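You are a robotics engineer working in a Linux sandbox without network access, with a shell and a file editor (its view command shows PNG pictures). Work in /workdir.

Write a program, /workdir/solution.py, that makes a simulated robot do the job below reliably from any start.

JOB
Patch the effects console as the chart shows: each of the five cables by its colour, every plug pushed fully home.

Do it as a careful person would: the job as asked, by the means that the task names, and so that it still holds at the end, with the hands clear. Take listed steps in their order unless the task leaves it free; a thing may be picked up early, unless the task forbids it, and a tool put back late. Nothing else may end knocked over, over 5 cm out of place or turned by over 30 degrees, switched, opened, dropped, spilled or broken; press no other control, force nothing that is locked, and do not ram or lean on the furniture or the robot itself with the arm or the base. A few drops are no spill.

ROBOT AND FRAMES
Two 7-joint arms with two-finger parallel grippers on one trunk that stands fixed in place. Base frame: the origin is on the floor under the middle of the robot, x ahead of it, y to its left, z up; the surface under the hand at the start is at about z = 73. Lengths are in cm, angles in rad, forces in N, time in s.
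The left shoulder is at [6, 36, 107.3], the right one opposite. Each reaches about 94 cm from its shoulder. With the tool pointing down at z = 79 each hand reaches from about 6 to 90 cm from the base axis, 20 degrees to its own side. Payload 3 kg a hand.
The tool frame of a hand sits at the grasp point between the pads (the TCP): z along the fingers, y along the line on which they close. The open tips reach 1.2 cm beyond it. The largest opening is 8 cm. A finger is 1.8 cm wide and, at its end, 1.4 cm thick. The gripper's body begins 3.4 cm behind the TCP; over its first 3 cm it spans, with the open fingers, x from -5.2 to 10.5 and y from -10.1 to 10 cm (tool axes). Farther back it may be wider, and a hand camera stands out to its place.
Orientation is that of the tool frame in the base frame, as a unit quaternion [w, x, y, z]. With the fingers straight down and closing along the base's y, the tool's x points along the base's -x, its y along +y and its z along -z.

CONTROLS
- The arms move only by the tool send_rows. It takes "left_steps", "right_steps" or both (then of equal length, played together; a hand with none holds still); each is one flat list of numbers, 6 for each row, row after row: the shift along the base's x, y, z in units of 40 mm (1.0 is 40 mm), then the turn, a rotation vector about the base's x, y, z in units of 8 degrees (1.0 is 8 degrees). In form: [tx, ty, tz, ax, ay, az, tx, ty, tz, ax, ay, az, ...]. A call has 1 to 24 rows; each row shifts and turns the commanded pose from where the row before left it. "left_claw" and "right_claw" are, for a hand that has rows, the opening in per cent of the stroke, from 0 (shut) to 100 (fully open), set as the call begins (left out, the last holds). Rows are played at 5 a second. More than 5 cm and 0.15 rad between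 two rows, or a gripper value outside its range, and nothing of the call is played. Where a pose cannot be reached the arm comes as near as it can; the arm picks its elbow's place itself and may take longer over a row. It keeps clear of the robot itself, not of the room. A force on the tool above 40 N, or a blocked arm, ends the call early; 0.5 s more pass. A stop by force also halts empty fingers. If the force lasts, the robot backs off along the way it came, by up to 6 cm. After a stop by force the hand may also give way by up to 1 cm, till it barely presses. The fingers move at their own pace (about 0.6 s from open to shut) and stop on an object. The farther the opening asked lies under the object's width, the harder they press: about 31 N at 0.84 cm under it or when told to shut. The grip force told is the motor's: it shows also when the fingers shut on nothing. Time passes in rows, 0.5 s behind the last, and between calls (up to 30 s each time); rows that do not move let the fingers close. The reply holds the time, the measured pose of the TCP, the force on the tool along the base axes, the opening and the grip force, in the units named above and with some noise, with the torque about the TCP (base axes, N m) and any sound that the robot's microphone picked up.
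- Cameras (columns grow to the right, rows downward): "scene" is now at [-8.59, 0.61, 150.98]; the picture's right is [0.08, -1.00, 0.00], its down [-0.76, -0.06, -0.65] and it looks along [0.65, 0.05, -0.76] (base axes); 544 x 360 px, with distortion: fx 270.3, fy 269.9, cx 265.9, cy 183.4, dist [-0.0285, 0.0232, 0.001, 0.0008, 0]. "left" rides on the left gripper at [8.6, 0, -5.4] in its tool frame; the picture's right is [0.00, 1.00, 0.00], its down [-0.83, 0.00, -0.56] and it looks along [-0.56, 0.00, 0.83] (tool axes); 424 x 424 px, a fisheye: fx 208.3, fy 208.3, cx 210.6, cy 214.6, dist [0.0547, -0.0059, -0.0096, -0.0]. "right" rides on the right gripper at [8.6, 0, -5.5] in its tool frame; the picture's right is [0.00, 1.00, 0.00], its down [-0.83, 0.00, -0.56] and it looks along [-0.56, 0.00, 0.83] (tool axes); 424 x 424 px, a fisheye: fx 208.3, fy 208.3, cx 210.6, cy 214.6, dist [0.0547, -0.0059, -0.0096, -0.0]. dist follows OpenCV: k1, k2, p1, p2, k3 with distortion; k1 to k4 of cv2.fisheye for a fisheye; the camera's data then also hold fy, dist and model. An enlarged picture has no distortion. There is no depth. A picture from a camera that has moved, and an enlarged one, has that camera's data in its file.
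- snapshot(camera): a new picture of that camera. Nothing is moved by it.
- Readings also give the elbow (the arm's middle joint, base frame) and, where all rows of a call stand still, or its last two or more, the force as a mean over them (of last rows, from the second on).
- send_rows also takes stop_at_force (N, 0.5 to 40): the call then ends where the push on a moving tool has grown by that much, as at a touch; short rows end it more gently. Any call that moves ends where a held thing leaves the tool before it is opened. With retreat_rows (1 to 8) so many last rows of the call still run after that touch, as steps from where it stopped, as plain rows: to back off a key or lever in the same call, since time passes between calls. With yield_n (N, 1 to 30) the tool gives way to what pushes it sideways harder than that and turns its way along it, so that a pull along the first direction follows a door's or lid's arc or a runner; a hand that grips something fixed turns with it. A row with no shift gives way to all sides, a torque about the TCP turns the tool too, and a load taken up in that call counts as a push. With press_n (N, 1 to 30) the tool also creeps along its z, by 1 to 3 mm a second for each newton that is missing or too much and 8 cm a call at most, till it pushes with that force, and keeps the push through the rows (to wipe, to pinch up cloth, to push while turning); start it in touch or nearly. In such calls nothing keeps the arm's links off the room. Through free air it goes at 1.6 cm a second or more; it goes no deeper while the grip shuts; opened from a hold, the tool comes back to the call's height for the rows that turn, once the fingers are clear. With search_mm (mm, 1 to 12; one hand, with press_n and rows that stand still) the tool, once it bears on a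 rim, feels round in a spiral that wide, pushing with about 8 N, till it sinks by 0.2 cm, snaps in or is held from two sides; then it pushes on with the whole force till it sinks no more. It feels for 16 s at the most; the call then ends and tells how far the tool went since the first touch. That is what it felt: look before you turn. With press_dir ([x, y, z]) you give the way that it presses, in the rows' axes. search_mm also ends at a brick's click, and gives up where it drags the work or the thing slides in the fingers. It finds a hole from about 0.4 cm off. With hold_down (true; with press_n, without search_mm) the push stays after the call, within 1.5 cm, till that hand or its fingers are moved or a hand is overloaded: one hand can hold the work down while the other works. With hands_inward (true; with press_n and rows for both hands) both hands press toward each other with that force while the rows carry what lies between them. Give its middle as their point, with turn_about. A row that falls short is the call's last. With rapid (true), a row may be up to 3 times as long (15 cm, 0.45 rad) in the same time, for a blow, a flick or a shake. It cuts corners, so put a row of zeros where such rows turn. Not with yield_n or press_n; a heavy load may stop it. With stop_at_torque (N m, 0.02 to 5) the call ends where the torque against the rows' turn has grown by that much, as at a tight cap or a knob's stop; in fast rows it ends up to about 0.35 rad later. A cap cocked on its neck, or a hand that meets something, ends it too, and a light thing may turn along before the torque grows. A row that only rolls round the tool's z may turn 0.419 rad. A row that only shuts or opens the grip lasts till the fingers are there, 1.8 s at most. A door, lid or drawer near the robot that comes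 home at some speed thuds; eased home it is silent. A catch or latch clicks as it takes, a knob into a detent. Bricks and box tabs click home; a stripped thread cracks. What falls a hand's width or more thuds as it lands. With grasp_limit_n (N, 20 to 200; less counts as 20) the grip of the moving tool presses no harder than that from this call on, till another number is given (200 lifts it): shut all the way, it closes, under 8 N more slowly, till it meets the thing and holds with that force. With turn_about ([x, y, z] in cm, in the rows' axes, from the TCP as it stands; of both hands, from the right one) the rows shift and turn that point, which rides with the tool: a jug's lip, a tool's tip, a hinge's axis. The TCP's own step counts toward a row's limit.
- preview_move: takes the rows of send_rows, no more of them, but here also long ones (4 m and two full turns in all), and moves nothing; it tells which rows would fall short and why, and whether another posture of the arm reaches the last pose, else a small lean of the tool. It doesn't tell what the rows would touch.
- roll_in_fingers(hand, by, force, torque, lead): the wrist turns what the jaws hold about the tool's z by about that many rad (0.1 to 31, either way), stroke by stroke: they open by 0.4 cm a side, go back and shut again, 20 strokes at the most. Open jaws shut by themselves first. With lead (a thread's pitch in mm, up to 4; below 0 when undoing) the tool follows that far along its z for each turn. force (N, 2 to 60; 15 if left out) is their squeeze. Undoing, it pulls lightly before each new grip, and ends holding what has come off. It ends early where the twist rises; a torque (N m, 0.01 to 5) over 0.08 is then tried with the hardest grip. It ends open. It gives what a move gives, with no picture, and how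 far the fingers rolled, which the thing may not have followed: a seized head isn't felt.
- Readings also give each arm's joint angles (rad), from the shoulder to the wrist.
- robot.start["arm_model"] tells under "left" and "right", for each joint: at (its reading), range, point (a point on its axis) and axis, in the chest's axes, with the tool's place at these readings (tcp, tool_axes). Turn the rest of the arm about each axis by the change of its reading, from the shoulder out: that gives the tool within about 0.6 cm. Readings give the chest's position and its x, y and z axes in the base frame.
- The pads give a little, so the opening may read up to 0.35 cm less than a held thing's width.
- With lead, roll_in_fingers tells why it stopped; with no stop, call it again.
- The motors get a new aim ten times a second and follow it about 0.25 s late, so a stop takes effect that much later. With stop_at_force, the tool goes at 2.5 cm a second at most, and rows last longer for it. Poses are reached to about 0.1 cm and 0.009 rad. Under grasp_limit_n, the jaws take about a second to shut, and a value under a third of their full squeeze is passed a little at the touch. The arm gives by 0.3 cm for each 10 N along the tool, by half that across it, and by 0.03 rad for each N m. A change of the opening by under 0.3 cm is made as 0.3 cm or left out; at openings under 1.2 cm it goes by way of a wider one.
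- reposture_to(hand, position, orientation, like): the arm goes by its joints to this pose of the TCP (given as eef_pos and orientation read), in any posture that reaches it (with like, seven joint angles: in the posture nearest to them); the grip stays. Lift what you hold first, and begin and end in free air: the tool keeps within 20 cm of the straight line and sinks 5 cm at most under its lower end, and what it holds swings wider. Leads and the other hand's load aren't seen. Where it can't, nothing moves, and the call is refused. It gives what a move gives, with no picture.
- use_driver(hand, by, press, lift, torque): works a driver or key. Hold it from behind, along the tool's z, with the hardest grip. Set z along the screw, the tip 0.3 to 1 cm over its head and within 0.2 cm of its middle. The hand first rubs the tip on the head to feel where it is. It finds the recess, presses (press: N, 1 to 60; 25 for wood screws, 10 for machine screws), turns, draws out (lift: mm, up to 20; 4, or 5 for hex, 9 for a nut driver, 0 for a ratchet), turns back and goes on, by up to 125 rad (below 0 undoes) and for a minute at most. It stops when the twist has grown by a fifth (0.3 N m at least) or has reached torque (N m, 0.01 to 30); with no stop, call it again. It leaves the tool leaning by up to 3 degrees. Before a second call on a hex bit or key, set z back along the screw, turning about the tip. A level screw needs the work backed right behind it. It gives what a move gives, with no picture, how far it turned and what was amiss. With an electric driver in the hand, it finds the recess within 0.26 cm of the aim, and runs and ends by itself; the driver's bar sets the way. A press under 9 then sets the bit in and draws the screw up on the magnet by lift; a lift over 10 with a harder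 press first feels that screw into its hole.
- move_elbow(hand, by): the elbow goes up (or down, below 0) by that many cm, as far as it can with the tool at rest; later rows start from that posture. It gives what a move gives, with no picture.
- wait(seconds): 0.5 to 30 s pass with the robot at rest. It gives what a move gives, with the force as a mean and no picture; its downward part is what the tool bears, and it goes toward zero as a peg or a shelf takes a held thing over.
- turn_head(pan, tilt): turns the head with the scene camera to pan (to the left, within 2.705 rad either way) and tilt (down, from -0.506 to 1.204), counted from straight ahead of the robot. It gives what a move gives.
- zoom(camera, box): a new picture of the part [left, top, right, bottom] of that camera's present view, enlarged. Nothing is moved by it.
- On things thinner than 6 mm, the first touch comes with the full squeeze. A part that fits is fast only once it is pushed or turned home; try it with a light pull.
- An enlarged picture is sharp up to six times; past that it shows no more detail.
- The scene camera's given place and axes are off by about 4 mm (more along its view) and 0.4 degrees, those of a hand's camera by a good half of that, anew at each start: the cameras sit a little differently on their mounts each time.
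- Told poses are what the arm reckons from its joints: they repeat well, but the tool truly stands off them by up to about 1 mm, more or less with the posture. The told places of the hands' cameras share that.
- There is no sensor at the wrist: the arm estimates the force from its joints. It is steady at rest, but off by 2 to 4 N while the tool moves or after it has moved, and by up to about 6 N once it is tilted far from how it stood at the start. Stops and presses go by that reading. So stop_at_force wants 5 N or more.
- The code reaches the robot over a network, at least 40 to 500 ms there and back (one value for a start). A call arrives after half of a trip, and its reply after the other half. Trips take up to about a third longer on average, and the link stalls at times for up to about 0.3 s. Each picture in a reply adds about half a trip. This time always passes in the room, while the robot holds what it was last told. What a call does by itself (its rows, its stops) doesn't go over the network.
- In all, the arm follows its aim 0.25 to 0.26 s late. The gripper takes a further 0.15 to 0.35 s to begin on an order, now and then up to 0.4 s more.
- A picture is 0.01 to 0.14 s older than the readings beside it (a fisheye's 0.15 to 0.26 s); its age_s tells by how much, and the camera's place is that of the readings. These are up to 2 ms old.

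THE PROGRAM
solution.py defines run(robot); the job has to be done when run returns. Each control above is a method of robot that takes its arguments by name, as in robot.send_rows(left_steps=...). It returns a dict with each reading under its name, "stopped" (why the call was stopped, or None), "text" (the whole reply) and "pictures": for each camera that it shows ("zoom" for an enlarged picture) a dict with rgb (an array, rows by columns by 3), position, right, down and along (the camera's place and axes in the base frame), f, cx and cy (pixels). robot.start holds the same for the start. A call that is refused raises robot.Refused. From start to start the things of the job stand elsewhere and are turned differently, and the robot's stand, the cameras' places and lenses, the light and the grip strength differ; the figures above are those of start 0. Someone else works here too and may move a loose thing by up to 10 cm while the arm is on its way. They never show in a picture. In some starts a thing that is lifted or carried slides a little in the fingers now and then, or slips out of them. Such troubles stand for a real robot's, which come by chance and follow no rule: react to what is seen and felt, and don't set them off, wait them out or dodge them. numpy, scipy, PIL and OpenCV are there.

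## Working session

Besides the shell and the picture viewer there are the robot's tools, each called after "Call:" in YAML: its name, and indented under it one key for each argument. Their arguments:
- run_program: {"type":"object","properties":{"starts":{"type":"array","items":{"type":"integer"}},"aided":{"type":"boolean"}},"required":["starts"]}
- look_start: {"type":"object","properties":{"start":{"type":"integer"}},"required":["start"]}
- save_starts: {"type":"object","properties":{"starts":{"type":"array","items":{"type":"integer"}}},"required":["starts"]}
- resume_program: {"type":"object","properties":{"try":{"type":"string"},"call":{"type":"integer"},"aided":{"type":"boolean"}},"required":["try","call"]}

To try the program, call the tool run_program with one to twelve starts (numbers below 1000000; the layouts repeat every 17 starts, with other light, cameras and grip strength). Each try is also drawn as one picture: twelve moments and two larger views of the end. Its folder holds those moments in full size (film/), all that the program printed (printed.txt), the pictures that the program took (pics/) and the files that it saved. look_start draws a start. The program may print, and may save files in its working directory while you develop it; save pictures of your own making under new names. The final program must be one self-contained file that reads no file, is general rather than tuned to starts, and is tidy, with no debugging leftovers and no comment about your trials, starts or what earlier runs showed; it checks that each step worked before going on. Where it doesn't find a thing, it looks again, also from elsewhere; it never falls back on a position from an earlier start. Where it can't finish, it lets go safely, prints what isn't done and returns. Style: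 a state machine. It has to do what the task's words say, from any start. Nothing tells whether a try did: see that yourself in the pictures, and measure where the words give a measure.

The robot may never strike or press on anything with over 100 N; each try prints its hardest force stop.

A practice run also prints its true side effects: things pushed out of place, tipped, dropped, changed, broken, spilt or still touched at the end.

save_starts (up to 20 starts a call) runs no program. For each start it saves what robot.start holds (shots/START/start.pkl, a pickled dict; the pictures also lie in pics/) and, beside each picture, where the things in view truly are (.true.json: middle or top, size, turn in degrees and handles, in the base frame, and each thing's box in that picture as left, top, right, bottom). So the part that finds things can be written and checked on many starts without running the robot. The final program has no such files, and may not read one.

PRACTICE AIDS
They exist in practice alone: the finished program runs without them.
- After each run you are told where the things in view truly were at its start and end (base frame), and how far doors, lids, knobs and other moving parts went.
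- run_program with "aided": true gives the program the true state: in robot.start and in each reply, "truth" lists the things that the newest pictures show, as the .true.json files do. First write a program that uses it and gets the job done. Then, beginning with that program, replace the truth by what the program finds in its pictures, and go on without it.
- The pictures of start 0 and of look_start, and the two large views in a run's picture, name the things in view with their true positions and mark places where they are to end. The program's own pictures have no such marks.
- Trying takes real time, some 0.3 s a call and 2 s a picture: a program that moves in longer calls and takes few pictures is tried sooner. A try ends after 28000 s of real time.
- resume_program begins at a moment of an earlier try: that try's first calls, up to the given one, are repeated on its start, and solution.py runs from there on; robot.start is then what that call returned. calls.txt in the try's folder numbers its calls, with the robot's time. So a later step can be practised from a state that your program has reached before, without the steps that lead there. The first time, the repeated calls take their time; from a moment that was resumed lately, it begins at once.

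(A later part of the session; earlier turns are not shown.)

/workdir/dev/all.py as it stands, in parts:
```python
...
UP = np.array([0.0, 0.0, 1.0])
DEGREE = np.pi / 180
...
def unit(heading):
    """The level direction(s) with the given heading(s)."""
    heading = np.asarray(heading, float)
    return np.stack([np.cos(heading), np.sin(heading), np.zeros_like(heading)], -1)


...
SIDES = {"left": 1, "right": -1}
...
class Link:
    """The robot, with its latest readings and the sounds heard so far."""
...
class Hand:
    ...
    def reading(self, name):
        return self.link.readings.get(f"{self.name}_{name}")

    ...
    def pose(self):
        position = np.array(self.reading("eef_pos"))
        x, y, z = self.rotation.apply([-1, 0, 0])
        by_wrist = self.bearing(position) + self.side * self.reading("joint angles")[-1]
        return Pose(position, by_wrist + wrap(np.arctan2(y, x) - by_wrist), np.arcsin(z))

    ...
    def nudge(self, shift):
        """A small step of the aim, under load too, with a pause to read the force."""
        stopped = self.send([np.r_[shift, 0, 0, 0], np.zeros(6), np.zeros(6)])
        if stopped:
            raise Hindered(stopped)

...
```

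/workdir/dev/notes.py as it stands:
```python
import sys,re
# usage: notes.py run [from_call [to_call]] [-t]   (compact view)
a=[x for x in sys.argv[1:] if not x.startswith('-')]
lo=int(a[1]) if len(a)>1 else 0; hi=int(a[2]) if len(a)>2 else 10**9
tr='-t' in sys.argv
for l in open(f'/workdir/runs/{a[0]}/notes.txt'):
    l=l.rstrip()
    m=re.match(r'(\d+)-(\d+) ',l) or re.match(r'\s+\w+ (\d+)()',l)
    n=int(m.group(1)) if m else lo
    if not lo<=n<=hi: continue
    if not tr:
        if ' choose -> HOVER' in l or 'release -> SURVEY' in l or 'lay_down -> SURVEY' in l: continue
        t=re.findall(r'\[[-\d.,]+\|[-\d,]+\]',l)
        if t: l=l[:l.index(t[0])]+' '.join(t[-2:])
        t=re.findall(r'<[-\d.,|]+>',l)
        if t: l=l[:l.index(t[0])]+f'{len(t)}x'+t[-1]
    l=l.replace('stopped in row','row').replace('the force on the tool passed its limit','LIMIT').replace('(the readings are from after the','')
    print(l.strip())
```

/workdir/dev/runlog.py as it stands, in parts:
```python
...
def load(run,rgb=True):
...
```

```bash
cd /workdir; python dev/notes.py 017_start3 | sed -e 's/con \[[^]]*\] [-0-9.]* seats//' | grep -vE "check_grip -> CARRY|^ *held|brace ->|carry -> BRACE|heard|enter -> PUSH|grasp -> (LAY|CHECK)|lay_down -> REL" | sed -E 's/,0\.[0-9]+\)/)/g; s/ [0-9]+:-?0\.0[0-9]//g' | cut -c1-190 | head -80
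```

```text
1-6 t8 find_console -> READ_CHART
7-7 t8 read_chart -> CALIBRATE {'red': (0, 3), 'orange': (7, 10), 'green': (5, 8), 'purple': (6, 9), 'white': (1, 4)}
8-13 t26 calibrate -> SURVEY shift [-2.04, 0.28, 0.0]
14-16 t26 survey -> CHOOSE   | r(-17,10,12) r(-11,9,11) o(21,13,-14) o(27,14,-13) g(7,9,-7) g(13,10,-7) p(-7,9,1) p(-1,8,-1) w(-40,-4,2) w(-34,-4,1)
17-18 t30 hover -> GRASP orange u27 -> [41.5, 14.32] right at [26.94, 14.67] head -14 tilt 10 open 2.9 behind 1.3
27-31 t64 survey -> CHOOSE   | r(-17,10,13) r(-11,9,11) o(24,14,30) o(42,13,-14) g(7,9,-8) g(13,10,-8) p(-7,9,1) p(-1,8,-1) w(-40,-4,2) w(-34,-4,1)
32-33 t68 hover -> GRASP orange u24 -> [35.0, 14.32] right at [24.58, 13.99] head 33 tilt 10 open 2.9 behind 1.3
42-46 t100 survey -> CHOOSE   | r(-17,10,13) r(-11,9,12) o(35,14,-4) o(42,13,-8) g(7,9,-8) g(13,10,-7) p(-7,9,1) p(-1,8,-1) w(-40,-4,1) w(-34,-4,2)
47-48 t104 hover -> GRASP green u13 -> [28.5, 12.0] right at [13.21, 10.03] head -7 tilt 10 open 2.9 behind 1.3
57-61 t139 survey -> CHOOSE   | r(-17,10,13) r(-11,9,11) o(35,14,-4) o(42,13,-8) g(11,12,30) g(29,11,-16) p(-7,9,1) p(-1,8,-1) w(-40,-4,1) w(-34,-4,1)
62-63 t143 hover -> GRASP green u11 -> [22.0, 12.0] right at [11.65, 11.63] head 31 tilt 10 open 2.9 behind 1.3
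72-76 t175 survey -> CHOOSE   | r(-17,10,13) r(-11,9,11) o(35,14,-4) o(42,13,-8) g(22,12,-3) g(29,11,-9) p(-7,9,1) p(-1,8,-1) w(-40,-4,1) w(-34,-4,2)
77-78 t180 hover -> GRASP purple u-1 -> 9 right at [-0.72, 8.69] head -0 tilt 10 open 2.9 behind 1.3
104-121 t248 enter -> ENTER  [-1.14,-0.00,-0.01|7,-0,-2] [-2.59,-0.00,0.13|-1,-1,1]
134-144 t276 push -> RELEASE helper [-11.95, -2.35] [-0.1, 4.1, 25.6] [-0.05,-0.03,0.06|13,2,-1] [-0.05,-0.02,0.05|9,0,-2]
149-152 t296 survey -> CHOOSE  | r(-16,11,47) r(-10,9,52) o(35,14,-3) o(42,13,-8) g(22,12,-3) g(29,11,-9) p(-7,7,38) w(-40,-4,2) w(-34,-4,1)
153-154 t302 hover -> GRASP purple u-7 -> [-6.92, 14.0] left at [-1.92, 13.95] head 56 tilt 10 open 2.8 behind 10.2
stop 159 row 12 (left hand): the force on the tool changed by as much as was asked; the commanded pose now l [2.7, -1.6, -1.5] [1.4, -1.1, 0.8]
159-159 t317 lay_down -> EXC
stop 160 row 19 (left hand): the force on the tool changed by as much as was asked; the commanded pose now l [0.9, 1.0, 0.9] [1.0, -1.0, 1.2]
160-160 t322 recover -> RELEASE
stop 162 row 6 (left hand): the force on the tool changed by as much as was asked; the commanded pose now li [3.3, -3.4, -3.5] [0.6, -1.3, 1.7]
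161-162 t327 release -> UNHOOK
163-165 t340 unhook -> SURVEY
166-169 t344 survey -> SEARCH  | r(-2,21,-10) o(36,13,-2) o(42,12,-7) g(23,11,-3) g(30,11,-7) w(-40,-3,2) w(-34,-4,2)
170-180 t365 search -> CHOOSE  | r(-2,21,-10) o(36,13,-2) o(42,12,-7) g(23,11,-3) g(30,11,-7) w(-40,-3,2) w(-34,-4,2)
181-182 t370 hover -> GRASP red u-2 -> [-10.0, 16.0] left at [-2.58, 20.64] head -10 tilt 10 open 2.9 behind 1.3
191-195 t403 survey -> SEARCH  | r(-10,21,-8) o(36,13,-2) o(42,12,-8) g(23,11,-3) g(30,11,-7) w(-40,-3,2) w(-34,-4,2)
196-207 t424 search -> CHOOSE  | r(-10,21,-8) o(36,13,-2) o(42,12,-8) g(23,11,-3) g(30,11,-7) w(-40,-3,2) w(-34,-4,2)
208-209 t427 hover -> GRASP green u23 -> 5 right at [22.48, 11.44] head -1 tilt 10 open 2.9 behind 1.3
248-258 t505 push -> RELEASE helper [-23.4, -2.25] [1.0, 4.5, 27.1] [0.04,-0.01,0.01|9,-1,1] [0.05,-0.02,0.01|6,-0,-0]
263-267 t527 survey -> SEARCH  | r(-10,21,-8) o(36,13,-2) o(42,12,-8) g(21,14,-68) w(-40,-3,2) w(-34,-4,2)
268-279 t547 search -> CHOOSE  | r(-10,21,-8) o(36,13,-2) o(42,12,-8) g(21,14,-68) w(-40,-3,2) w(-34,-4,2)
280-281 t551 hover -> GRASP green u21 -> 8 right at [20.39, 14.27] head -63 tilt 10 open 2.9 behind 1.7
286-286 t560 check_grip -> LEVEL
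stop 289 row 2 (right hand): the held thing left the tool; the commanded pose is now the measured one [-0.7, 1.3, -0.9] [2.3, -1.3, -0.2]
287-289 t569 level -> EXC
290-289 t569 recover -> RELEASE
292-296 t583 survey -> SEARCH  | r(-10,21,-8) o(36,13,-2) o(42,12,-7) g(24,11,-73) w(-40,-3,2) w(-34,-4,2)
297-308 t604 search -> CHOOSE  | r(-10,21,-8) o(36,13,-2) o(42,12,-7) g(24,11,-73) w(-40,-3,2) w(-34,-4,2)
309-310 t607 hover -> GRASP green u24 -> 8 right at [22.8, 11.25] head -67 tilt 10 open 2.9 behind 1.3
315-315 t616 check_grip -> LEVEL
316-318 t628 level -> CHECK_GRIP
319-319 t628 check_grip -> LEVEL
320-322 t636 level -> CHECK_GRIP
323-323 t636 check_grip -> LEVEL
324-323 t636 level -> LAY_DOWN
328-332 t657 survey -> SEARCH  | r(-10,21,-9) o(36,13,-2) o(42,12,-7) g(17,17,-36) w(-40,-3,2) w(-34,-4,2)
333-344 t678 search -> CHOOSE  | r(-10,21,-9) o(36,13,-2) o(42,12,-7) g(17,17,-36) w(-40,-3,2) w(-34,-4,2)
345-346 t681 hover -> GRASP green u17 -> 8 right at [17.46, 16.36] head -35 tilt 10 open 2.3 behind 0.5
388-403 t764 push -> RELEASE helper [-11.97, -2.38] [-1.8, 4.5, 28.5] [0.33,0.03,0.00|17,1,0] [0.34,0.03,0.00|9,-1,-2]
409-413 t787 survey -> SEARCH  8:0.10 | r(-10,21,-8) o(36,13,-2) o(43,12,-7) w(-40,-3,2) w(-34,-4,2)
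414-425 t808 search -> CHOOSE  8:0.10 | r(-10,21,-8) o(36,13,-2) o(43,12,-7) w(-40,-3,2) w(-34,-4,2)
426-427 t812 hover -> GRASP red u-10 -> [2.0, 16.0] right at [-9.76, 21.02] head -8 tilt 10 open 2.9 behind 1.3
436-439 t845 survey -> SEARCH  8:0.10 | r(2,16,-22) o(36,13,-3) o(42,12,-7) w(-40,-3,2) w(-34,-4,2)
440-450 t865 search -> CHOOSE  8:0.10 | r(2,16,-22) o(36,13,-3) o(42,12,-7) w(-40,-3,2) w(-34,-4,2)
451-452 t870 hover -> GRASP white u-34 -> [-34.01, 12.0] left at [-32.74, 5.4] head 15 tilt 18 open 1.9 behind 10.2
461-465 t905 survey -> SEARCH  8:0.10 | r(2,16,-22) o(36,13,-2) o(42,12,-7) w(-39,7,-17) w(-35,11,-12)
466-477 t927 search -> CHOOSE  8:0.10 | r(2,16,-22) o(36,13,-2) o(42,12,-7) w(-39,7,-17) w(-35,11,-12)
478-479 t930 hover -> GRASP white u-35 -> 4 left at [-34.58, 11.09] head -11 tilt 18 open 2.9 behind 1.3
484-484 t939 check_grip -> LEVEL
485-487 t949 level -> CHECK_GRIP
488-488 t949 check_grip -> LEVEL
489-491 t958 level -> CHECK_GRIP
492-492 t958 check_grip -> LEVEL
493-492 t958 level -> LAY_DOWN
497-501 t979 survey -> SEARCH  | r(2,16,-22) o(36,13,-2) o(42,12,-7) w(-38,8,0) w(-31,12,-5)
502-513 t1000 search -> CHOOSE  | r(2,16,-22) o(36,13,-2) o(42,12,-7) w(-38,8,0) w(-31,12,-5)
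514-515 t1004 hover -> GRASP white u-31 -> 4 left at [-30.32, 11.62] head -5 tilt 18 open 2.9 behind 1.3
557-567 t1086 push -> RELEASE helper [16.03, -2.25] [2.6, -2.4, 31.2] [-0.11,-0.03,-0.07|18,-0,1] [-0.07,-0.05,-0.07|6,5,-2]
573-577 t1109 survey -> SEARCH  | r(2,16,-22) o(36,13,-2) o(42,12,-7) w(-27,14,65)
578-589 t1130 search -> CHOOSE  | r(2,16,-22) o(36,13,-2) o(42,12,-7) w(-27,14,65)
590-591 t1134 hover -> GRASP white u-27 -> 1 left at [-26.47, 13.84] head 65 tilt 10 open 2.9 behind 1.3
632-639 t1205 push -> RELEASE helper [4.02, -2.35] [1.7, -3.1, 29.8] [-0.15,-0.12,0.04|12,-0,-0] [-0.14,-0.11,0.03|8,-0,-0]
645-649 t1227 survey -> SEARCH  1:0.13 | r(2,16,-22) o(36,13,-3) o(42,12,-7)
650-661 t1249 search -> CHOOSE  1:0.13 | r(2,16,-22) o(36,13,-3) o(42,12,-7)
662-663 t1254 hover -> GRASP red u2 -> [-2.0, 16.0] left at [2.12, 15.86] head -22 tilt 10 open 2.9 behind 1.3
672-676 t1289 survey -> SEARCH  1:0.13 | r(-4,23,-4) o(36,13,-3) o(42,12,-7)
677-688 t1310 search -> CHOOSE  1:0.13 | r(-4,23,-4) o(36,13,-3) o(42,12,-7)
689-690 t1314 hover -> GRASP orange u36 -> 7 right at [35.59, 13.19] head -1 tilt 10 open 2.9 behind 1.3
```

```bash
cd /workdir; python dev/runlog.py 017_start3 3 500 75 76 151 152 154 168 169 286 484; grep -E "held (286|315|319|484|488)" runs/017_start3/notes.txt
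```

```text
      held 286 None
      held 315 None
      held 319 None
      held 484 None
      held 488 None
```

View /tmp/m.png

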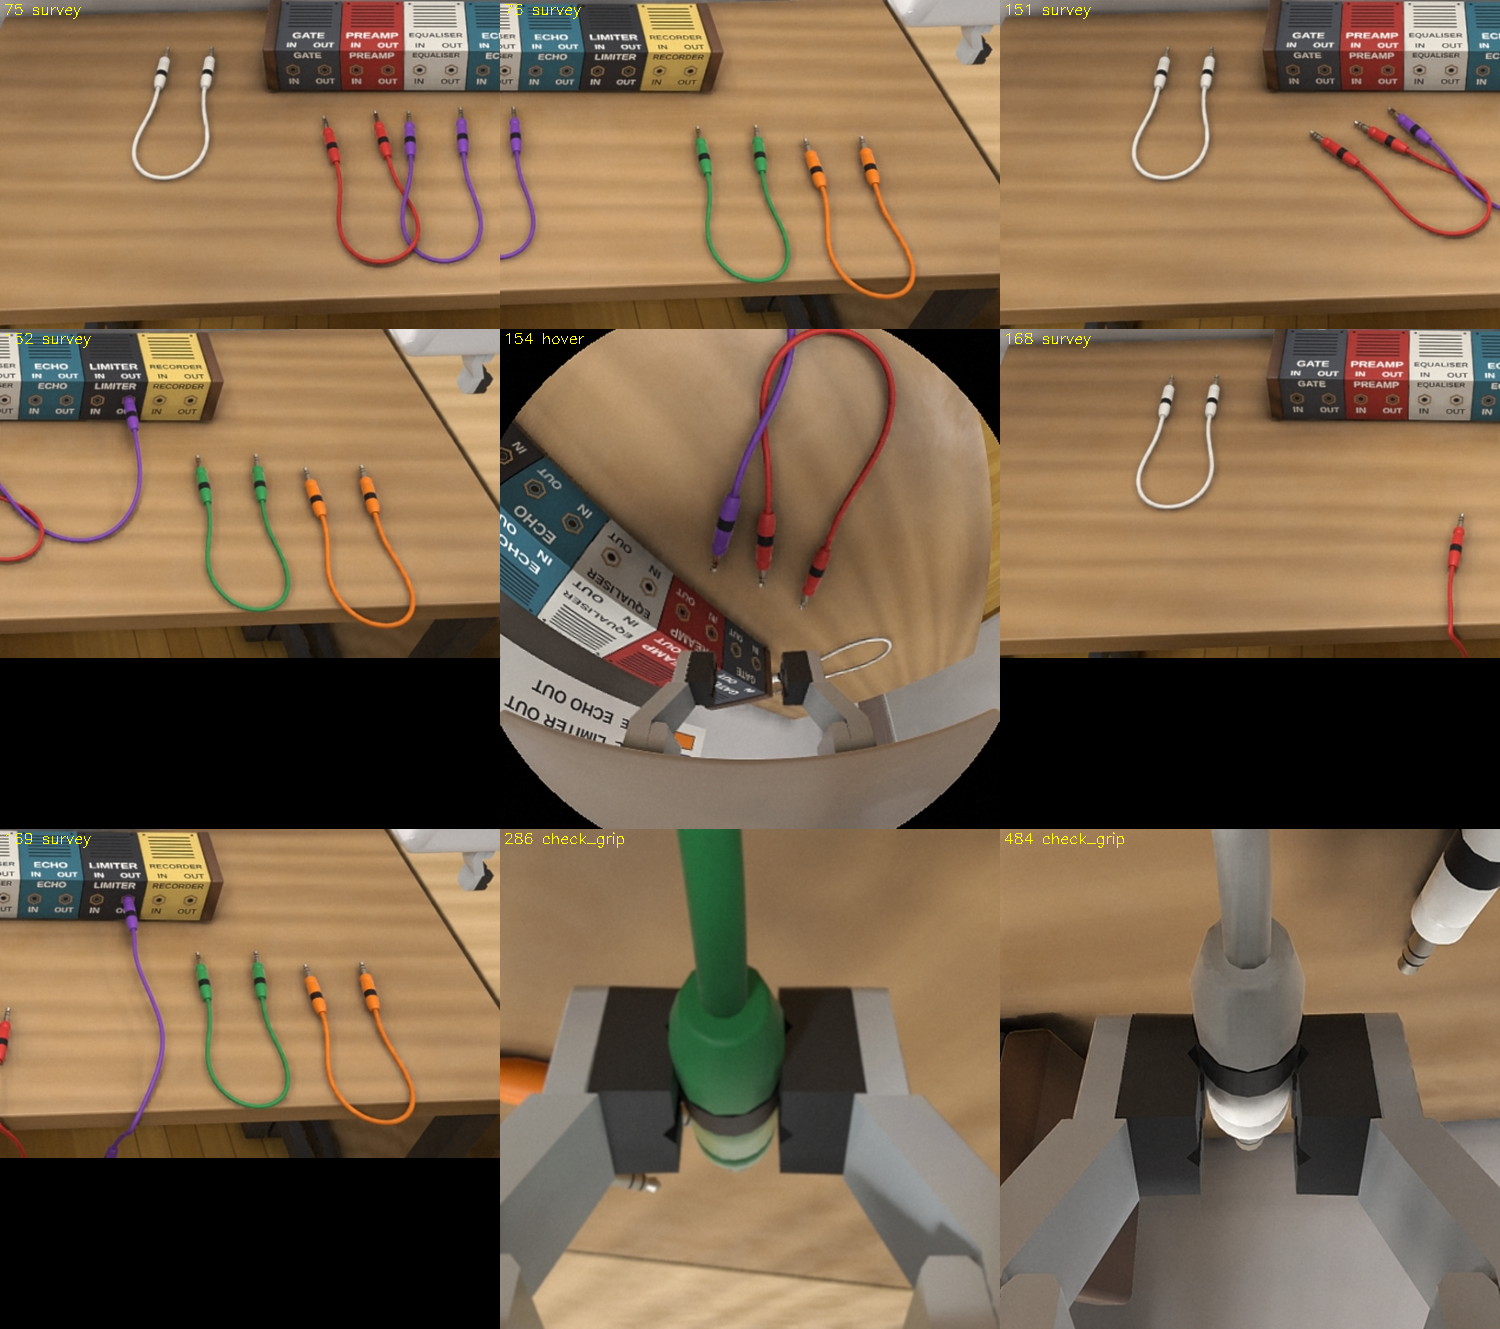

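```bash
cd /workdir; python dev/runlog.py 017_start3 4 370 214 286 315 319 351 484 488 520; cat dev/runlog.py | head -40; cat > dev/t20.py <<'E'
import sys; sys.path.insert(0,'dev')
from all import *
import runlog
L=runlog.load('017_start3')
for e in L:
    if e['n'] in (214,286,315,319,323,351,484,488,492,520) and 'pic' in e:
        st=e['st']; h=e['cam']
        print(e['n'],h,st[h+'_eef_pos'],st[h+'_width'],[ (t['name'],t.get('centre'),t.get('turn')) for t in e['truth'] if 'plug' in t['name'] and np.linalg.norm(np.array(t['centre'])-st[h+'_eef_pos'])<4])
E
python dev/t20.py
```

```text
import pickle,glob,cv2,numpy as np,sys
def load(run,rgb=True):
    L=pickle.load(open(f'/workdir/runs/{run}/log.pkl','rb'))
    P=[e for e in L if 'pic' in e]
    F=[f for f in sorted(glob.glob(f'/workdir/runs/{run}/pics/*.png'),key=lambda f:int(f.split('/')[-1].split('_')[0])) if not f.split('/')[-1].startswith('000_')]
    assert len(F)>=len(P) or True
    for e,f in zip(P,F):
        e['file']=f
        if rgb: e['pic']['rgb']=cv2.imread(f)[...,::-1].copy()
    return L
def pics(run,rgb=True): return {e['n']:e for e in load(run,rgb) if 'file' in e}
if __name__=='__main__':
    # runlog.py run cols cell n n n ...  -> /tmp/m.png
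    P=pics(sys.argv[1],False); cols=int(sys.argv[2]); cell=int(sys.argv[3]); ims=[]
    for n in sys.argv[4:]:
        n=min(P,key=lambda k:abs(k-int(n))); i=cv2.imread(P[n]['file']); s=cell/max(i.shape[:2])
        i=cv2.resize(i,None,fx=s,fy=s,interpolation=cv2.INTER_AREA if s<1 else cv2.INTER_CUBIC)
        cv2.putText(i,f"{n} {P[n]['state']}",(3,14),0,0.5,(0,255,255),1); ims.append(i)
    rows=[ims[k:k+cols] for k in range(0,len(ims),cols)]; out=[]
    for r in rows:
        H=max(i.shape[0] for i in r); o=np.zeros((H,cols*cell,3),np.uint8)
        for k,i in enumerate(r): o[:i.shape[0],k*cell:k*cell+i.shape[1]]=i[:,:cell]
        out.append(o)
    cv2.imwrite('/tmp/m.png',np.vstack(out))
214 right [62.36, -35.9, 79.56] 1.27 [('green patch plug', [64.1, -36.1, 78.8], None)]
286 right [59.68, -33.61, 79.61] 1.27 [('green patch plug', [60.4, -35.2, 79.0], None)]
315 right [62.48, -36.23, 79.6] 1.27 [('green patch plug', [62.9, -37.6, 79.0], None)]
319 right [54.95, -34.7, 79.62] 1.27 [('green patch plug', [56.3, -34.8, 79.0], None)]
323 right [54.82, -34.61, 79.63] 1.27 [('green patch plug', [56.2, -34.7, 79.0], None)]
351 right [57.72, -30.5, 79.55] 1.27 [('green patch plug', [58.4, -31.0, 78.8], None)]
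484 left [66.44, 21.03, 79.56] 1.24 [('white patch plug', [67.5, 20.8, 78.6], None)]
488 left [65.26, 17.14, 79.59] 1.24 [('white patch plug', [66.3, 17.1, 78.7], None)]
492 left [65.3, 17.08, 79.57] 1.24 [('white patch plug', [66.4, 17.0, 78.6], None)]
520 left [65.6, 16.85, 79.64] 1.24 [('white patch plug', [66.6, 16.7, 78.8], None)]
```

View /tmp/m.png

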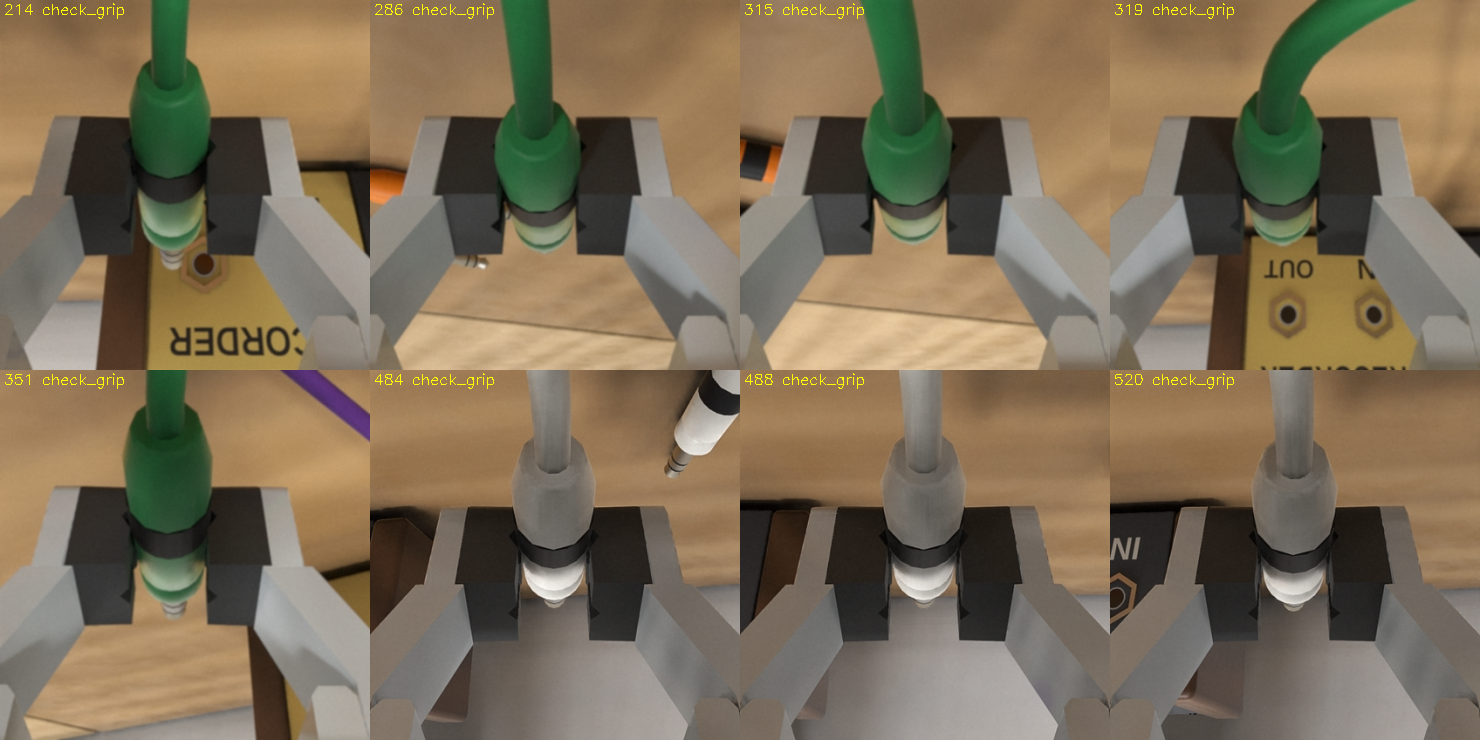

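```bash
cd /workdir; cat > dev/brief.sh <<'E'
#!/bin/bash
# brief.sh RUN [from [to]]: only the notable lines
cd /workdir; python dev/notes.py "$@" | sed -e 's/con \[[^]]*\] [-0-9.]* seats//' | grep -vE "check_grip -> CARRY|^ *held [0-9]+ [a-z]+ .*hex|brace -> ENTER|carry -> BRACE|heard [0-9]+ snap|enter -> PUSH|grasp -> (LAY|CHECK)|lay_down -> REL|push -> REL|find_console -> READ|read_chart -> CAL" | sed -E 's/,0\.[0-9]+\)/)/g; s/ [0-9]+:-?0\.0[0-9]//g; s/ tilt 10//; s/ open 2.9//; s/ behind 1.3//; s/the force on the tool changed by as much as was asked.*\] \[/guard [/' | cut -c1-170
E
chmod +x dev/brief.sh; dev/brief.sh 017_start1 | grep -v "survey -> CHOOSE" | head -50; echo; dev/brief.sh 017_start5 | grep -v "survey -> CHOOSE" | grep -v "hover -> GRASP.*at.*head -\?[0-9]*$"
```

```text
8-13 t25 calibrate -> SURVEY shift [-0.63, -0.94, 0.0]
17-18 t30 hover -> GRASP green u13 -> [28.5, 12.0] right at [12.29, 9.09] head 0
31-32 t69 hover -> GRASP green u10 -> [22.0, 12.0] right at [9.84, 11.59] head 30
46-47 t110 hover -> GRASP purple u-1 -> 9 right at [-1.17, 8.31] head 30
107-108 t212 hover -> GRASP purple u-5 -> 6 right at [-5.36, 11.15] head 54
stop 123 row 2 (left hand): LIMIT at 40 N   [-1.5, 1.2, -1.4] [2.4, -1.6, -0.7]
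117-123 t239 brace -> EXC helper [-19.96, -2.3] [-1.5, 1.2, -1.4] 3x<81.72|-2,-1>
124-123 t239 recover -> LAY_DOWN
135-136 t272 hover -> GRASP purple u1 -> 6 right at [1.37, 9.88] head 39
201-202 t376 hover -> GRASP red u-15 -> 3 left at [-14.58, 10.59] head -13
265-266 t478 hover -> GRASP red u-20 -> 0 left at [-19.99, 8.49] head 23
332-333 t583 hover -> GRASP green u21 -> 5 right at [21.0, 12.1] head -2
394-395 t689 hover -> GRASP green u19 -> 8 right at [18.28, 14.28] head -66
457-458 t792 hover -> GRASP white u-28 -> 4 left at [-28.03, 7.73] head -10
514-515 t891 hover -> GRASP white u-26 -> 1 left at [-25.56, 11.24] head 55
540-550 t946 enter -> ENTER  [-2.16,-0.09,-0.04|8,-3,1] [-2.73,-0.13,0.00|-3,-0,-0]
551-559 t957 enter -> ENTER  [-2.33,-0.07,0.15|-1,-2,-1] [-3.13,-0.07,0.13|-3,-1,-0]
560-569 t970 enter -> ENTER  [-2.26,0.00,-0.08|6,1,3] [-2.90,-0.03,-0.14|-1,2,1]
570-584 t989 enter -> ENTER  [-1.80,-0.02,0.06|10,-1,-1] [-2.77,-0.12,0.14|0,-3,-0]
622-623 t1049 hover -> GRASP orange u30 -> [30.21, 12.0] right at [30.53, 3.3] head 2 open 1.9 behind 7.2
637-638 t1089 hover -> GRASP orange u27 -> 7 right at [26.45, 11.41] head 15
held 643 None
643-643 t1098 check_grip -> LEVEL
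644-646 t1108 level -> CHECK_GRIP
held 650 None
648-650 t1117 carry -> LEVEL target [-0.13, -0.21, -0.39, -0.23] (np.int64(8), 8)
651-653 t1127 level -> CHECK_GRIP
held 654 None
654-654 t1127 check_grip -> LEVEL
655-654 t1127 level -> LAY_DOWN
664-665 t1154 hover -> GRASP orange u6 -> 7 right at [6.18, 11.79] head 2
held 670 white [-0.18, -0.01, -0.32] pitch -4.5 yaw 0.0
670-670 t1164 check_grip -> LEVEL
671-673 t1173 level -> CHECK_GRIP
held 674 white [-0.22, 0.02, -0.35] pitch -5.6 yaw 0.0
674-674 t1173 check_grip -> LEVEL
675-677 t1182 level -> CHECK_GRIP
held 678 white [-0.27, 0.02, -0.32] pitch -5.6 yaw 0.0
678-678 t1182 check_grip -> LEVEL
679-678 t1182 level -> LAY_DOWN
688-689 t1209 hover -> GRASP orange u7 -> 7 right at [6.4, 9.08] head 2
754-755 t1310 hover -> GRASP orange u25 -> 10 right at [24.04, 13.76] head -59
781-795 t1371 enter -> ENTER  [-1.59,-0.05,0.00|10,-0,1] [-2.68,0.06,0.11|-2,0,1]
796-810 t1390 enter -> ENTER  [-1.78,0.05,0.04|10,-1,-1] [-2.61,0.08,0.18|-2,-0,0]
853-852 t1452 choose -> GET_BEHIND
853-860 t1467 get_behind -> BRACE
861-876 t1491 brace -> PRESS_HOME helper [-3.95, -2.26] [-1.1, 5.4, 27.4] 12x<81.69|-1,27>
877-891 t1510 press_home -> RELEASE helper [-3.95, -2.26] [-0.9, 5.1, 26.8] [-0.05,0.02,0.12|13,-2,0] [-0.05,0.01,0.13|10,-1,-1]
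900-899 t1530 choose -> DONE

8-13 t26 calibrate -> SURVEY shift [-2.02, -0.05, 0.0]
364-365 t631 hover -> GRASP green u26 -> [25.66, 14.0] right at [24.02, 13.17] head -27 open 4.5 behind 2.5
379-380 t669 hover -> GRASP green u19 -> 8 right at [17.76, 10.88] head -58 behind 1.7
406-421 t732 enter -> ENTER  [-1.59,-0.05,-0.09|10,-2,-0] [-2.58,0.08,-0.02|-1,-1,-1]
459-460 t794 hover -> GRASP orange u29 -> [29.08, 12.0] right at [25.49, 8.1] head -27 open 1.9 behind 10.2
592-593 t1034 hover -> GRASP white u-30 -> [-29.56, 12.0] left at [-29.8, 5.87] head 5 tilt 18 open 1.9 behind 9.2
held 613 None
613-613 t1087 check_grip -> LEVEL
614-616 t1098 level -> CHECK_GRIP
held 682 None
682-682 t1209 check_grip -> LEVEL
683-685 t1220 level -> CHECK_GRIP
held 686 None
686-686 t1220 check_grip -> LEVEL
687-689 t1229 level -> CHECK_GRIP
held 690 None
690-690 t1229 check_grip -> LEVEL
691-690 t1229 level -> LAY_DOWN
heard 694 thud
held 706 None
706-706 t1264 check_grip -> LEVEL
707-709 t1276 level -> CHECK_GRIP
held 710 None
710-710 t1276 check_grip -> LEVEL
711-713 t1285 level -> CHECK_GRIP
held 714 None
714-714 t1285 check_grip -> LEVEL
715-714 t1285 level -> LAY_DOWN
heard 718 thud
751-758 t1364 enter -> ENTER  [-2.76,0.06,-0.03|6,1,0] [-2.79,0.06,0.01|1,1,0]
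794-793 t1418 choose -> DONE
```

```bash
cd /workdir; grep -E "^(117|540|551|560|570|585|781|796|811|82[0-9]|83[0-9]|877)-|held (541|552|561|571|586|782|797|812)" runs/017_start1/notes.txt | cut -c1-700; python dev/runlog.py 017_start1 4 370 541 552 643 670 782 812 855 899; cp /tmp/m.png /tmp/m1.png; python dev/runlog.py 017_start5 4 370 613 617 682 686 706 730 752 363; python -c "
import cv2,numpy as np
cv2.imwrite('/tmp/m.png',np.vstack([cv2.imread('/tmp/m1.png'),cv2.imread('/tmp/m.png')]))"
```

```text
117-123 t239 brace -> EXC helper [-19.96, -2.3] [-1.5, 1.2, -1.4] <82.00|-0,-0> <81.77|-1,-0> <81.72|-2,-1>
      held 541 white [-0.53, 0.01, 0.16] pitch 0.0 yaw 0.5 | hex [-0.13, 0.16, 0.24]
540-550 t946 enter -> ENTER  [-2.99,0.02,-0.02|-2,-1,2] [-2.76,-0.02,0.03|3,-1,2] [-2.54,-0.10,0.09|3,-2,2] [-2.24,-0.08,-0.02|1,-4,0] [-2.17,-0.08,-0.04|6,-5,0] [-2.16,-0.09,-0.04|14,-3,2] [-2.16,-0.09,-0.04|8,-3,1] [-2.73,-0.13,0.00|-3,-0,-0]
      held 552 white [-0.6, -0.01, 0.16] pitch 3.4 yaw 0.5 | hex [-0.11, 0.09, 0.19]
551-559 t957 enter -> ENTER  [-3.04,0.06,0.16|-0,2,-2] [-2.75,0.04,0.08|1,0,0] [-2.52,-0.06,0.15|3,-2,0] [-2.50,-0.06,0.13|10,-2,3] [-2.33,-0.07,0.15|-1,-2,-1] [-3.13,-0.07,0.13|-3,-1,-0]
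      held 561 white [-0.65, -0.01, 0.11] pitch 0.4 yaw 0.5 | hex [-0.11, 0.07, 0.37]
560-569 t970 enter -> ENTER  [-2.97,0.01,-0.10|-1,-2,0] [-2.80,0.04,-0.10|1,1,1] [-2.57,-0.01,-0.12|3,1,1] [-2.28,0.00,-0.08|1,1,1] [-2.26,0.00,-0.08|9,1,4] [-2.26,0.00,-0.08|6,1,3] [-2.90,-0.03,-0.14|-1,2,1]
      held 571 white [-0.61, 0.02, 0.16] pitch 3.4 yaw 0.5 | hex [-0.14, 0.11, 0.25]
570-584 t989 enter -> ENTER  [-3.05,0.10,0.03|1,2,0] [-2.78,0.09,0.05|1,-1,-0] [-2.54,0.06,0.06|2,-3,1] [-2.29,0.03,0.02|2,-5,1] [-2.10,0.04,0.02|3,-5,-0] [-2.01,0.01,0.01|10,-5,1] [-2.01,0.01,0.01|13,-5,2] [-1.91,0.01,0.05|14,-3,3] [-1.82,0.01,0.05|16,-3,3] [-1.82,0.01,0.05|18,-4,4] [-1.80,-0.02,0.06|10,-1,-1] [-2.77,-0.12,0.14|0,-3,-0]
      held 586 white [-0.62, 0.02, 0.09] pitch 0.4 yaw 0.5 | hex [-0.14, 0.07, 0.47]
585-603 t1013 enter -> PUSH  [-2.99,-0.15,-0.03|1,-2,1] [-2.70,-0.12,-0.02|-1,0,0] [-2.49,-0.09,0.06|1,1,1] [-2.21,-0.06,0.04|1,1,3] [-2.03,-0.07,0.02|2,0,3] [-1.98,-0.07,0.04|7,0,2] [-1.90,-0.07,0.05|10,0,3] [-1.85,-0.08,0.05|13,0,4] [-1.81,-0.08,0.06|14,-0,4] [-1.73,-0.04,0.08|16,-0,4] [-1.38,-0.06,0.11|6,2,1] [-1.18,-0.05,0.12|8,2,1] [-1.15,-0.05,0.13|12,2,2] [-1.11,-0.05,0.12|15,1,3] [-1.10,-0.05,0.12|16,1,3] [-1.04,-0.05,0.12|19,-1,4]
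      held 782 orange [-0.08, -0.01, -0.42] pitch 0.0 yaw 0.0 | hex [-0.4, 0.18, 0.54]
781-795 t1371 enter -> ENTER  [-2.98,-0.05,0.01|1,-2,-0] [-2.68,-0.05,0.00|0,-0,0] [-2.48,-0.03,-0.04|0,1,0] [-2.19,0.02,0.03|0,0,0] [-1.96,-0.02,-0.02|1,1,0] [-1.70,-0.03,0.01|2,1,1] [-1.60,-0.07,0.01|6,1,2] [-1.60,-0.07,0.01|12,2,3] [-1.60,-0.08,0.01|15,3,4] [-1.59,-0.07,0.01|20,2,4] [-1.59,-0.05,0.00|10,-0,1] [-2.68,0.06,0.11|-2,0,1]
      held 797 orange [-0.26, -0.01, -0.32] pitch 0.0 yaw 0.0 | hex [-0.45, 0.24, 0.46]
796-810 t1390 enter -> ENTER  [-2.99,-0.05,0.12|0,1,1] [-2.73,0.04,0.12|0,-1,-1] [-2.53,0.01,0.18|0,-1,-1] [-2.25,0.03,0.14|-1,-1,-1] [-1.97,-0.00,0.17|-1,-1,-1] [-1.79,0.06,0.08|2,-1,-1] [-1.79,0.04,0.08|8,0,0] [-1.79,0.03,0.08|11,1,1] [-1.79,0.04,0.09|16,0,1] [-1.78,0.04,0.07|19,1,1] [-1.78,0.05,0.04|10,-1,-1] [-2.61,0.08,0.18|-2,-0,0]
      held 812 orange [-0.08, -0.01, -0.42] pitch 1.1 yaw 0.0 | hex [-0.43, 0.27, 0.4]
811-822 t1404 enter -> PUSH  [-2.94,-0.02,-0.16|-0,0,-1] [-2.80,0.07,-0.13|-0,-1,-1] [-2.50,0.05,-0.17|-1,-0,0] [-2.24,-0.00,-0.21|-1,-0,0] [-2.02,0.07,-0.16|-1,-1,-0] [-1.73,0.03,-0.16|-1,-1,1] [-1.50,0.00,-0.20|-1,-1,1] [-1.34,0.01,-0.28|2,-2,-1] [-1.03,0.02,-0.26|1,-1,-1]
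823-844 t1432 push -> RELEASE helper [-4.0, -2.3] [3.0, 4.0, 28.3] [-0.98,0.01,-0.25|6,1,-1] [-0.96,0.01,-0.25|11,1,1] [-0.96,0.01,-0.26|13,2,1] [-0.96,0.01,-0.26|16,3,2] [-0.95,0.02,-0.26|19,2,3] [-0.94,0.01,-0.27|22,2,3] [-0.92,0.01,-0.27|23,2,3] [-0.91,0.02,-0.28|26,1,3] [-0.90,0.02,-0.27|26,1,3] [-0.88,0.03,-0.27|28,1,2] [-0.45,0.09,-0.31|19,-1,-2] [-0.44,0.08,-0.31|20,0,-1] [-0.43,0.08,-0.32|26,2,0] [-0.42,0.08,-0.32|26,-0,-0] [-0.41,0.08,-0.32|29,1,1] [-0.40,0.07,-0.33|29,0,0] [0.19,0.06,-0.31|16,-1,-3] [0.20,0.06,-0.31|18,0,-3] [0.20,0.06,-0.31|24,2,-1] [0.21,0.06,-0.31|24,2,-1] [0.69,0.09,-0.32|12,-2,-3] [0.69,0.09,-0.32|6,-2,-4]
877-891 t1510 press_home -> RELEASE helper [-3.95, -2.26] [-0.9, 5.1, 26.8] [-1.43,-0.04,0.07|-1,0,1] [-1.18,-0.01,0.03|1,-0,-0] [-1.02,-0.01,0.08|4,1,0] [-1.00,-0.04,0.06|9,3,2] [-0.99,-0.05,0.06|12,2,1] [-0.98,-0.06,0.06|17,3,3] [-0.96,-0.08,0.07|20,1,3] [-0.95,-0.08,0.07|23,2,4] [-0.57,-0.01,0.09|14,-0,0] [-0.43,-0.02,0.07|13,-0,1] [-0.25,0.01,0.11|11,0,-1] [-0.24,0.00,0.09|13,0,2] [-0.23,0.01,0.10|15,-1,1] [-0.05,0.02,0.12|13,-2,0] [-0.05,0.01,0.13|10,-1,-1]
```

View /tmp/m.png

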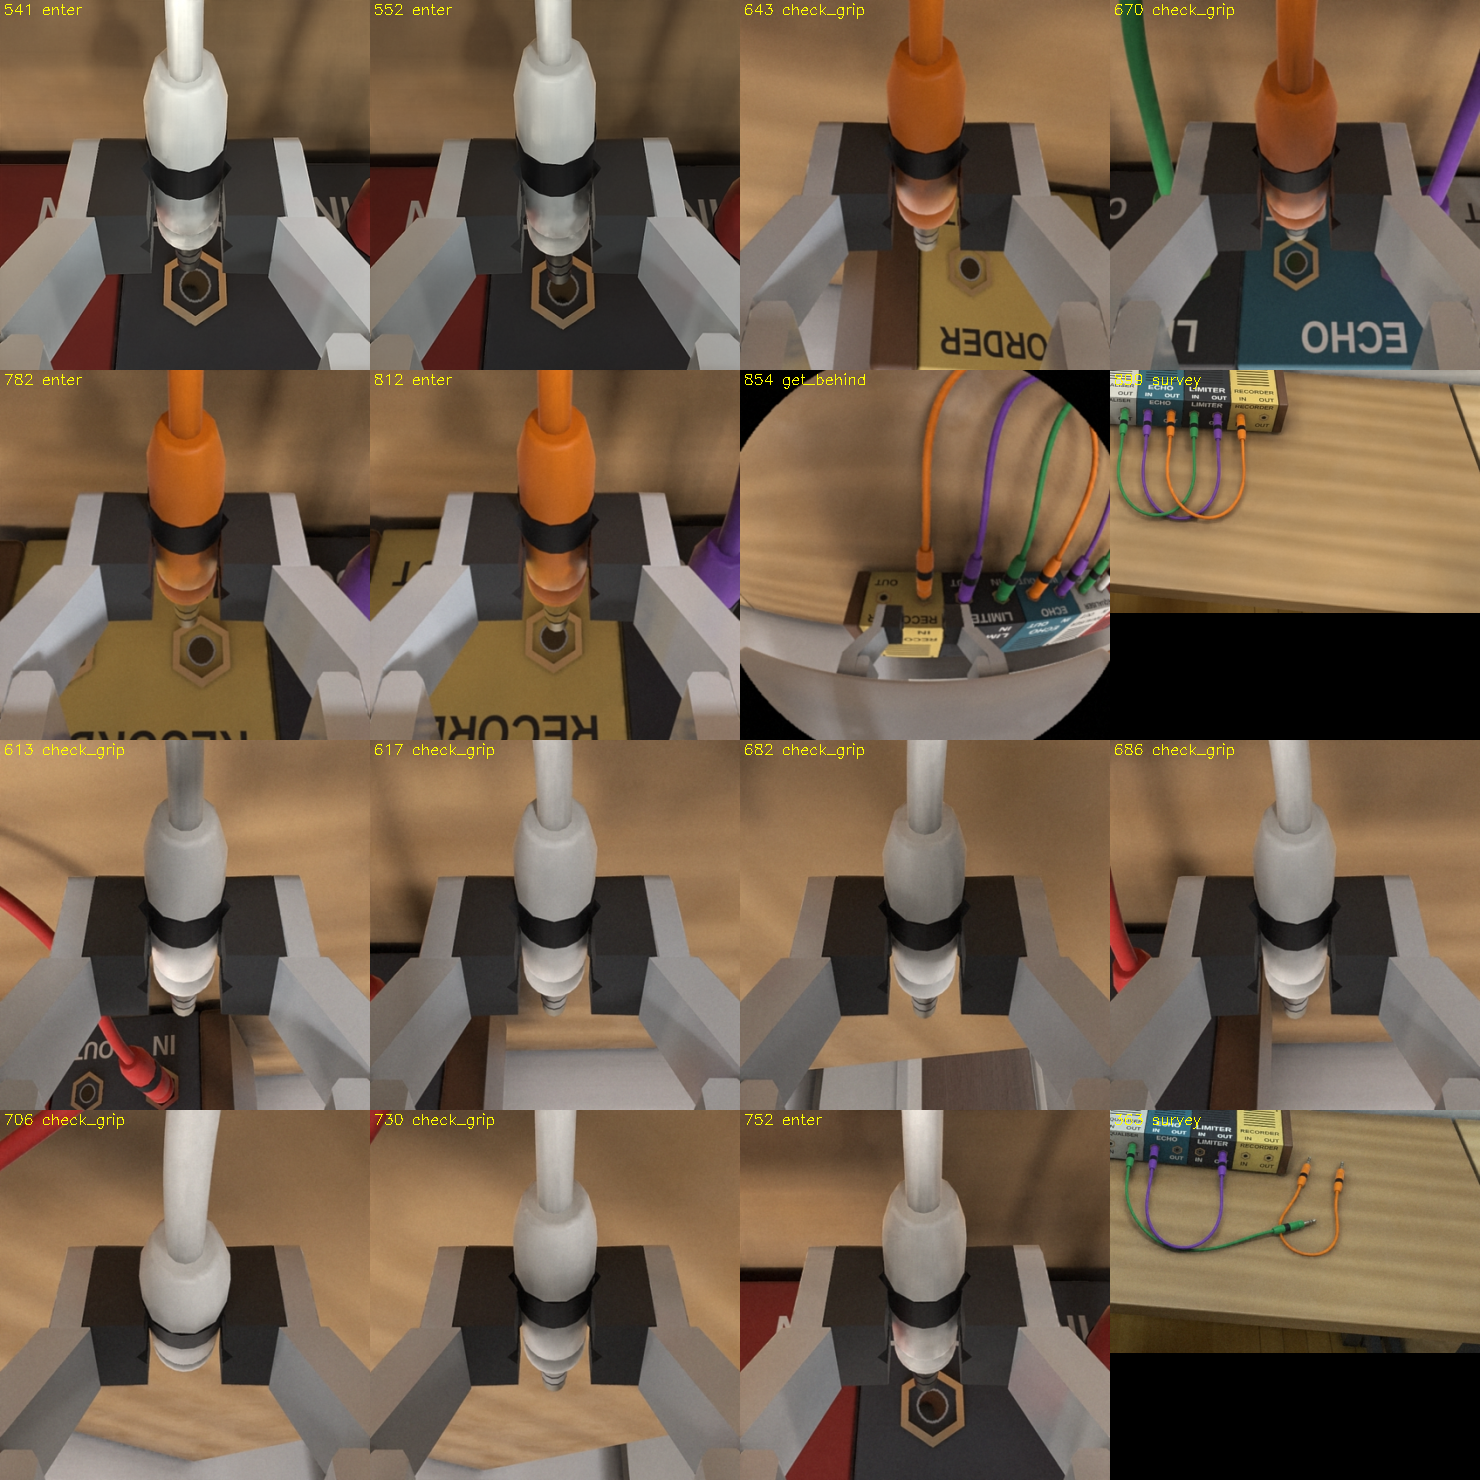

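```bash
cd /workdir; grep -E "enter -> ENTER" runs/017_start*/notes.txt | cut -c1-50 | head -30; sed -n '86,91p' runs/017_start11/calls.txt | cut -c1-400; ls runs/017_start11
```

```text
runs/017_start0/notes.txt:327-341 t708 enter -> EN
runs/017_start1/notes.txt:540-550 t946 enter -> EN
runs/017_start1/notes.txt:551-559 t957 enter -> EN
runs/017_start1/notes.txt:560-569 t970 enter -> EN
runs/017_start1/notes.txt:570-584 t989 enter -> EN
runs/017_start1/notes.txt:781-795 t1371 enter -> E
runs/017_start1/notes.txt:796-810 t1390 enter -> E
runs/017_start10/notes.txt:278-292 t589 enter -> E
runs/017_start10/notes.txt:355-363 t708 enter -> E
runs/017_start10/notes.txt:585-599 t1143 enter -> 
runs/017_start10/notes.txt:836-851 t1583 enter -> 
runs/017_start11/notes.txt:77-90 t205 enter -> ENT
runs/017_start11/notes.txt:418-431 t881 enter -> E
runs/017_start2/notes.txt:162-177 t349 enter -> EN
runs/017_start2/notes.txt:457-473 t874 enter -> EN
runs/017_start3/notes.txt:104-121 t248 enter -> EN
runs/017_start5/notes.txt:406-421 t732 enter -> EN
runs/017_start5/notes.txt:751-758 t1364 enter -> E
runs/017_start8/notes.txt:104-119 t256 enter -> EN
runs/017_start8/notes.txt:179-192 t378 enter -> EN
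runs/017_start8/notes.txt:343-358 t684 enter -> EN
runs/017_start8/notes.txt:359-373 t705 enter -> EN
86 199.2 s send_rows
87 200.7 s send_rows
88 202.2 s send_rows
89 203.8 s send_rows
90 205.3 s send_rows
91 207.0 s send_rows
calls.txt
film
film.png
log.pkl
notes.txt
pics
printed.txt
solution.py
```

```bash
cd /workdir; cat > dev/exp8.py <<'E'

def run(robot):
    link=Link(robot); hands=[Hand(link,n) for n in SIDES]
    hand=min(hands,key=lambda h:h.pose.position[2])
    p0=hand.pose; inward=unit(p0.heading); right=unit(p0.heading-np.pi/2); ax=np.array([inward,right,UP])
    def show(tag):
        p=hand.pose; e=ax@(p.position-p0.position); f=ax@hand.force; t=ax@np.array(hand.reading('ft_torque'))
        print(f"{tag} [{e[0]:.2f},{e[1]:.2f},{e[2]:.2f}|{-f[0]:.0f},{f[1]:.0f},{f[2]:.0f}] yaw{(p.heading-p0.heading)/DEGREE:.1f} tilt{p.tilt/DEGREE:.1f}", link.readings.get('heard') or '')
    show('0')
    for r in (0.12,0.22):
        for name,v in (('up',UP),('dn',-UP),('rt',right),('lf',-right)):
            hand.nudge(r*v); show(f'{name}{r}')
            hand.nudge(-r*v); show('  back')
            if (hand.pose.position-p0.position)@inward>0.2: return
E
cat dev/all.py dev/exp8.py > solution.py
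```

```text
(no output)
```

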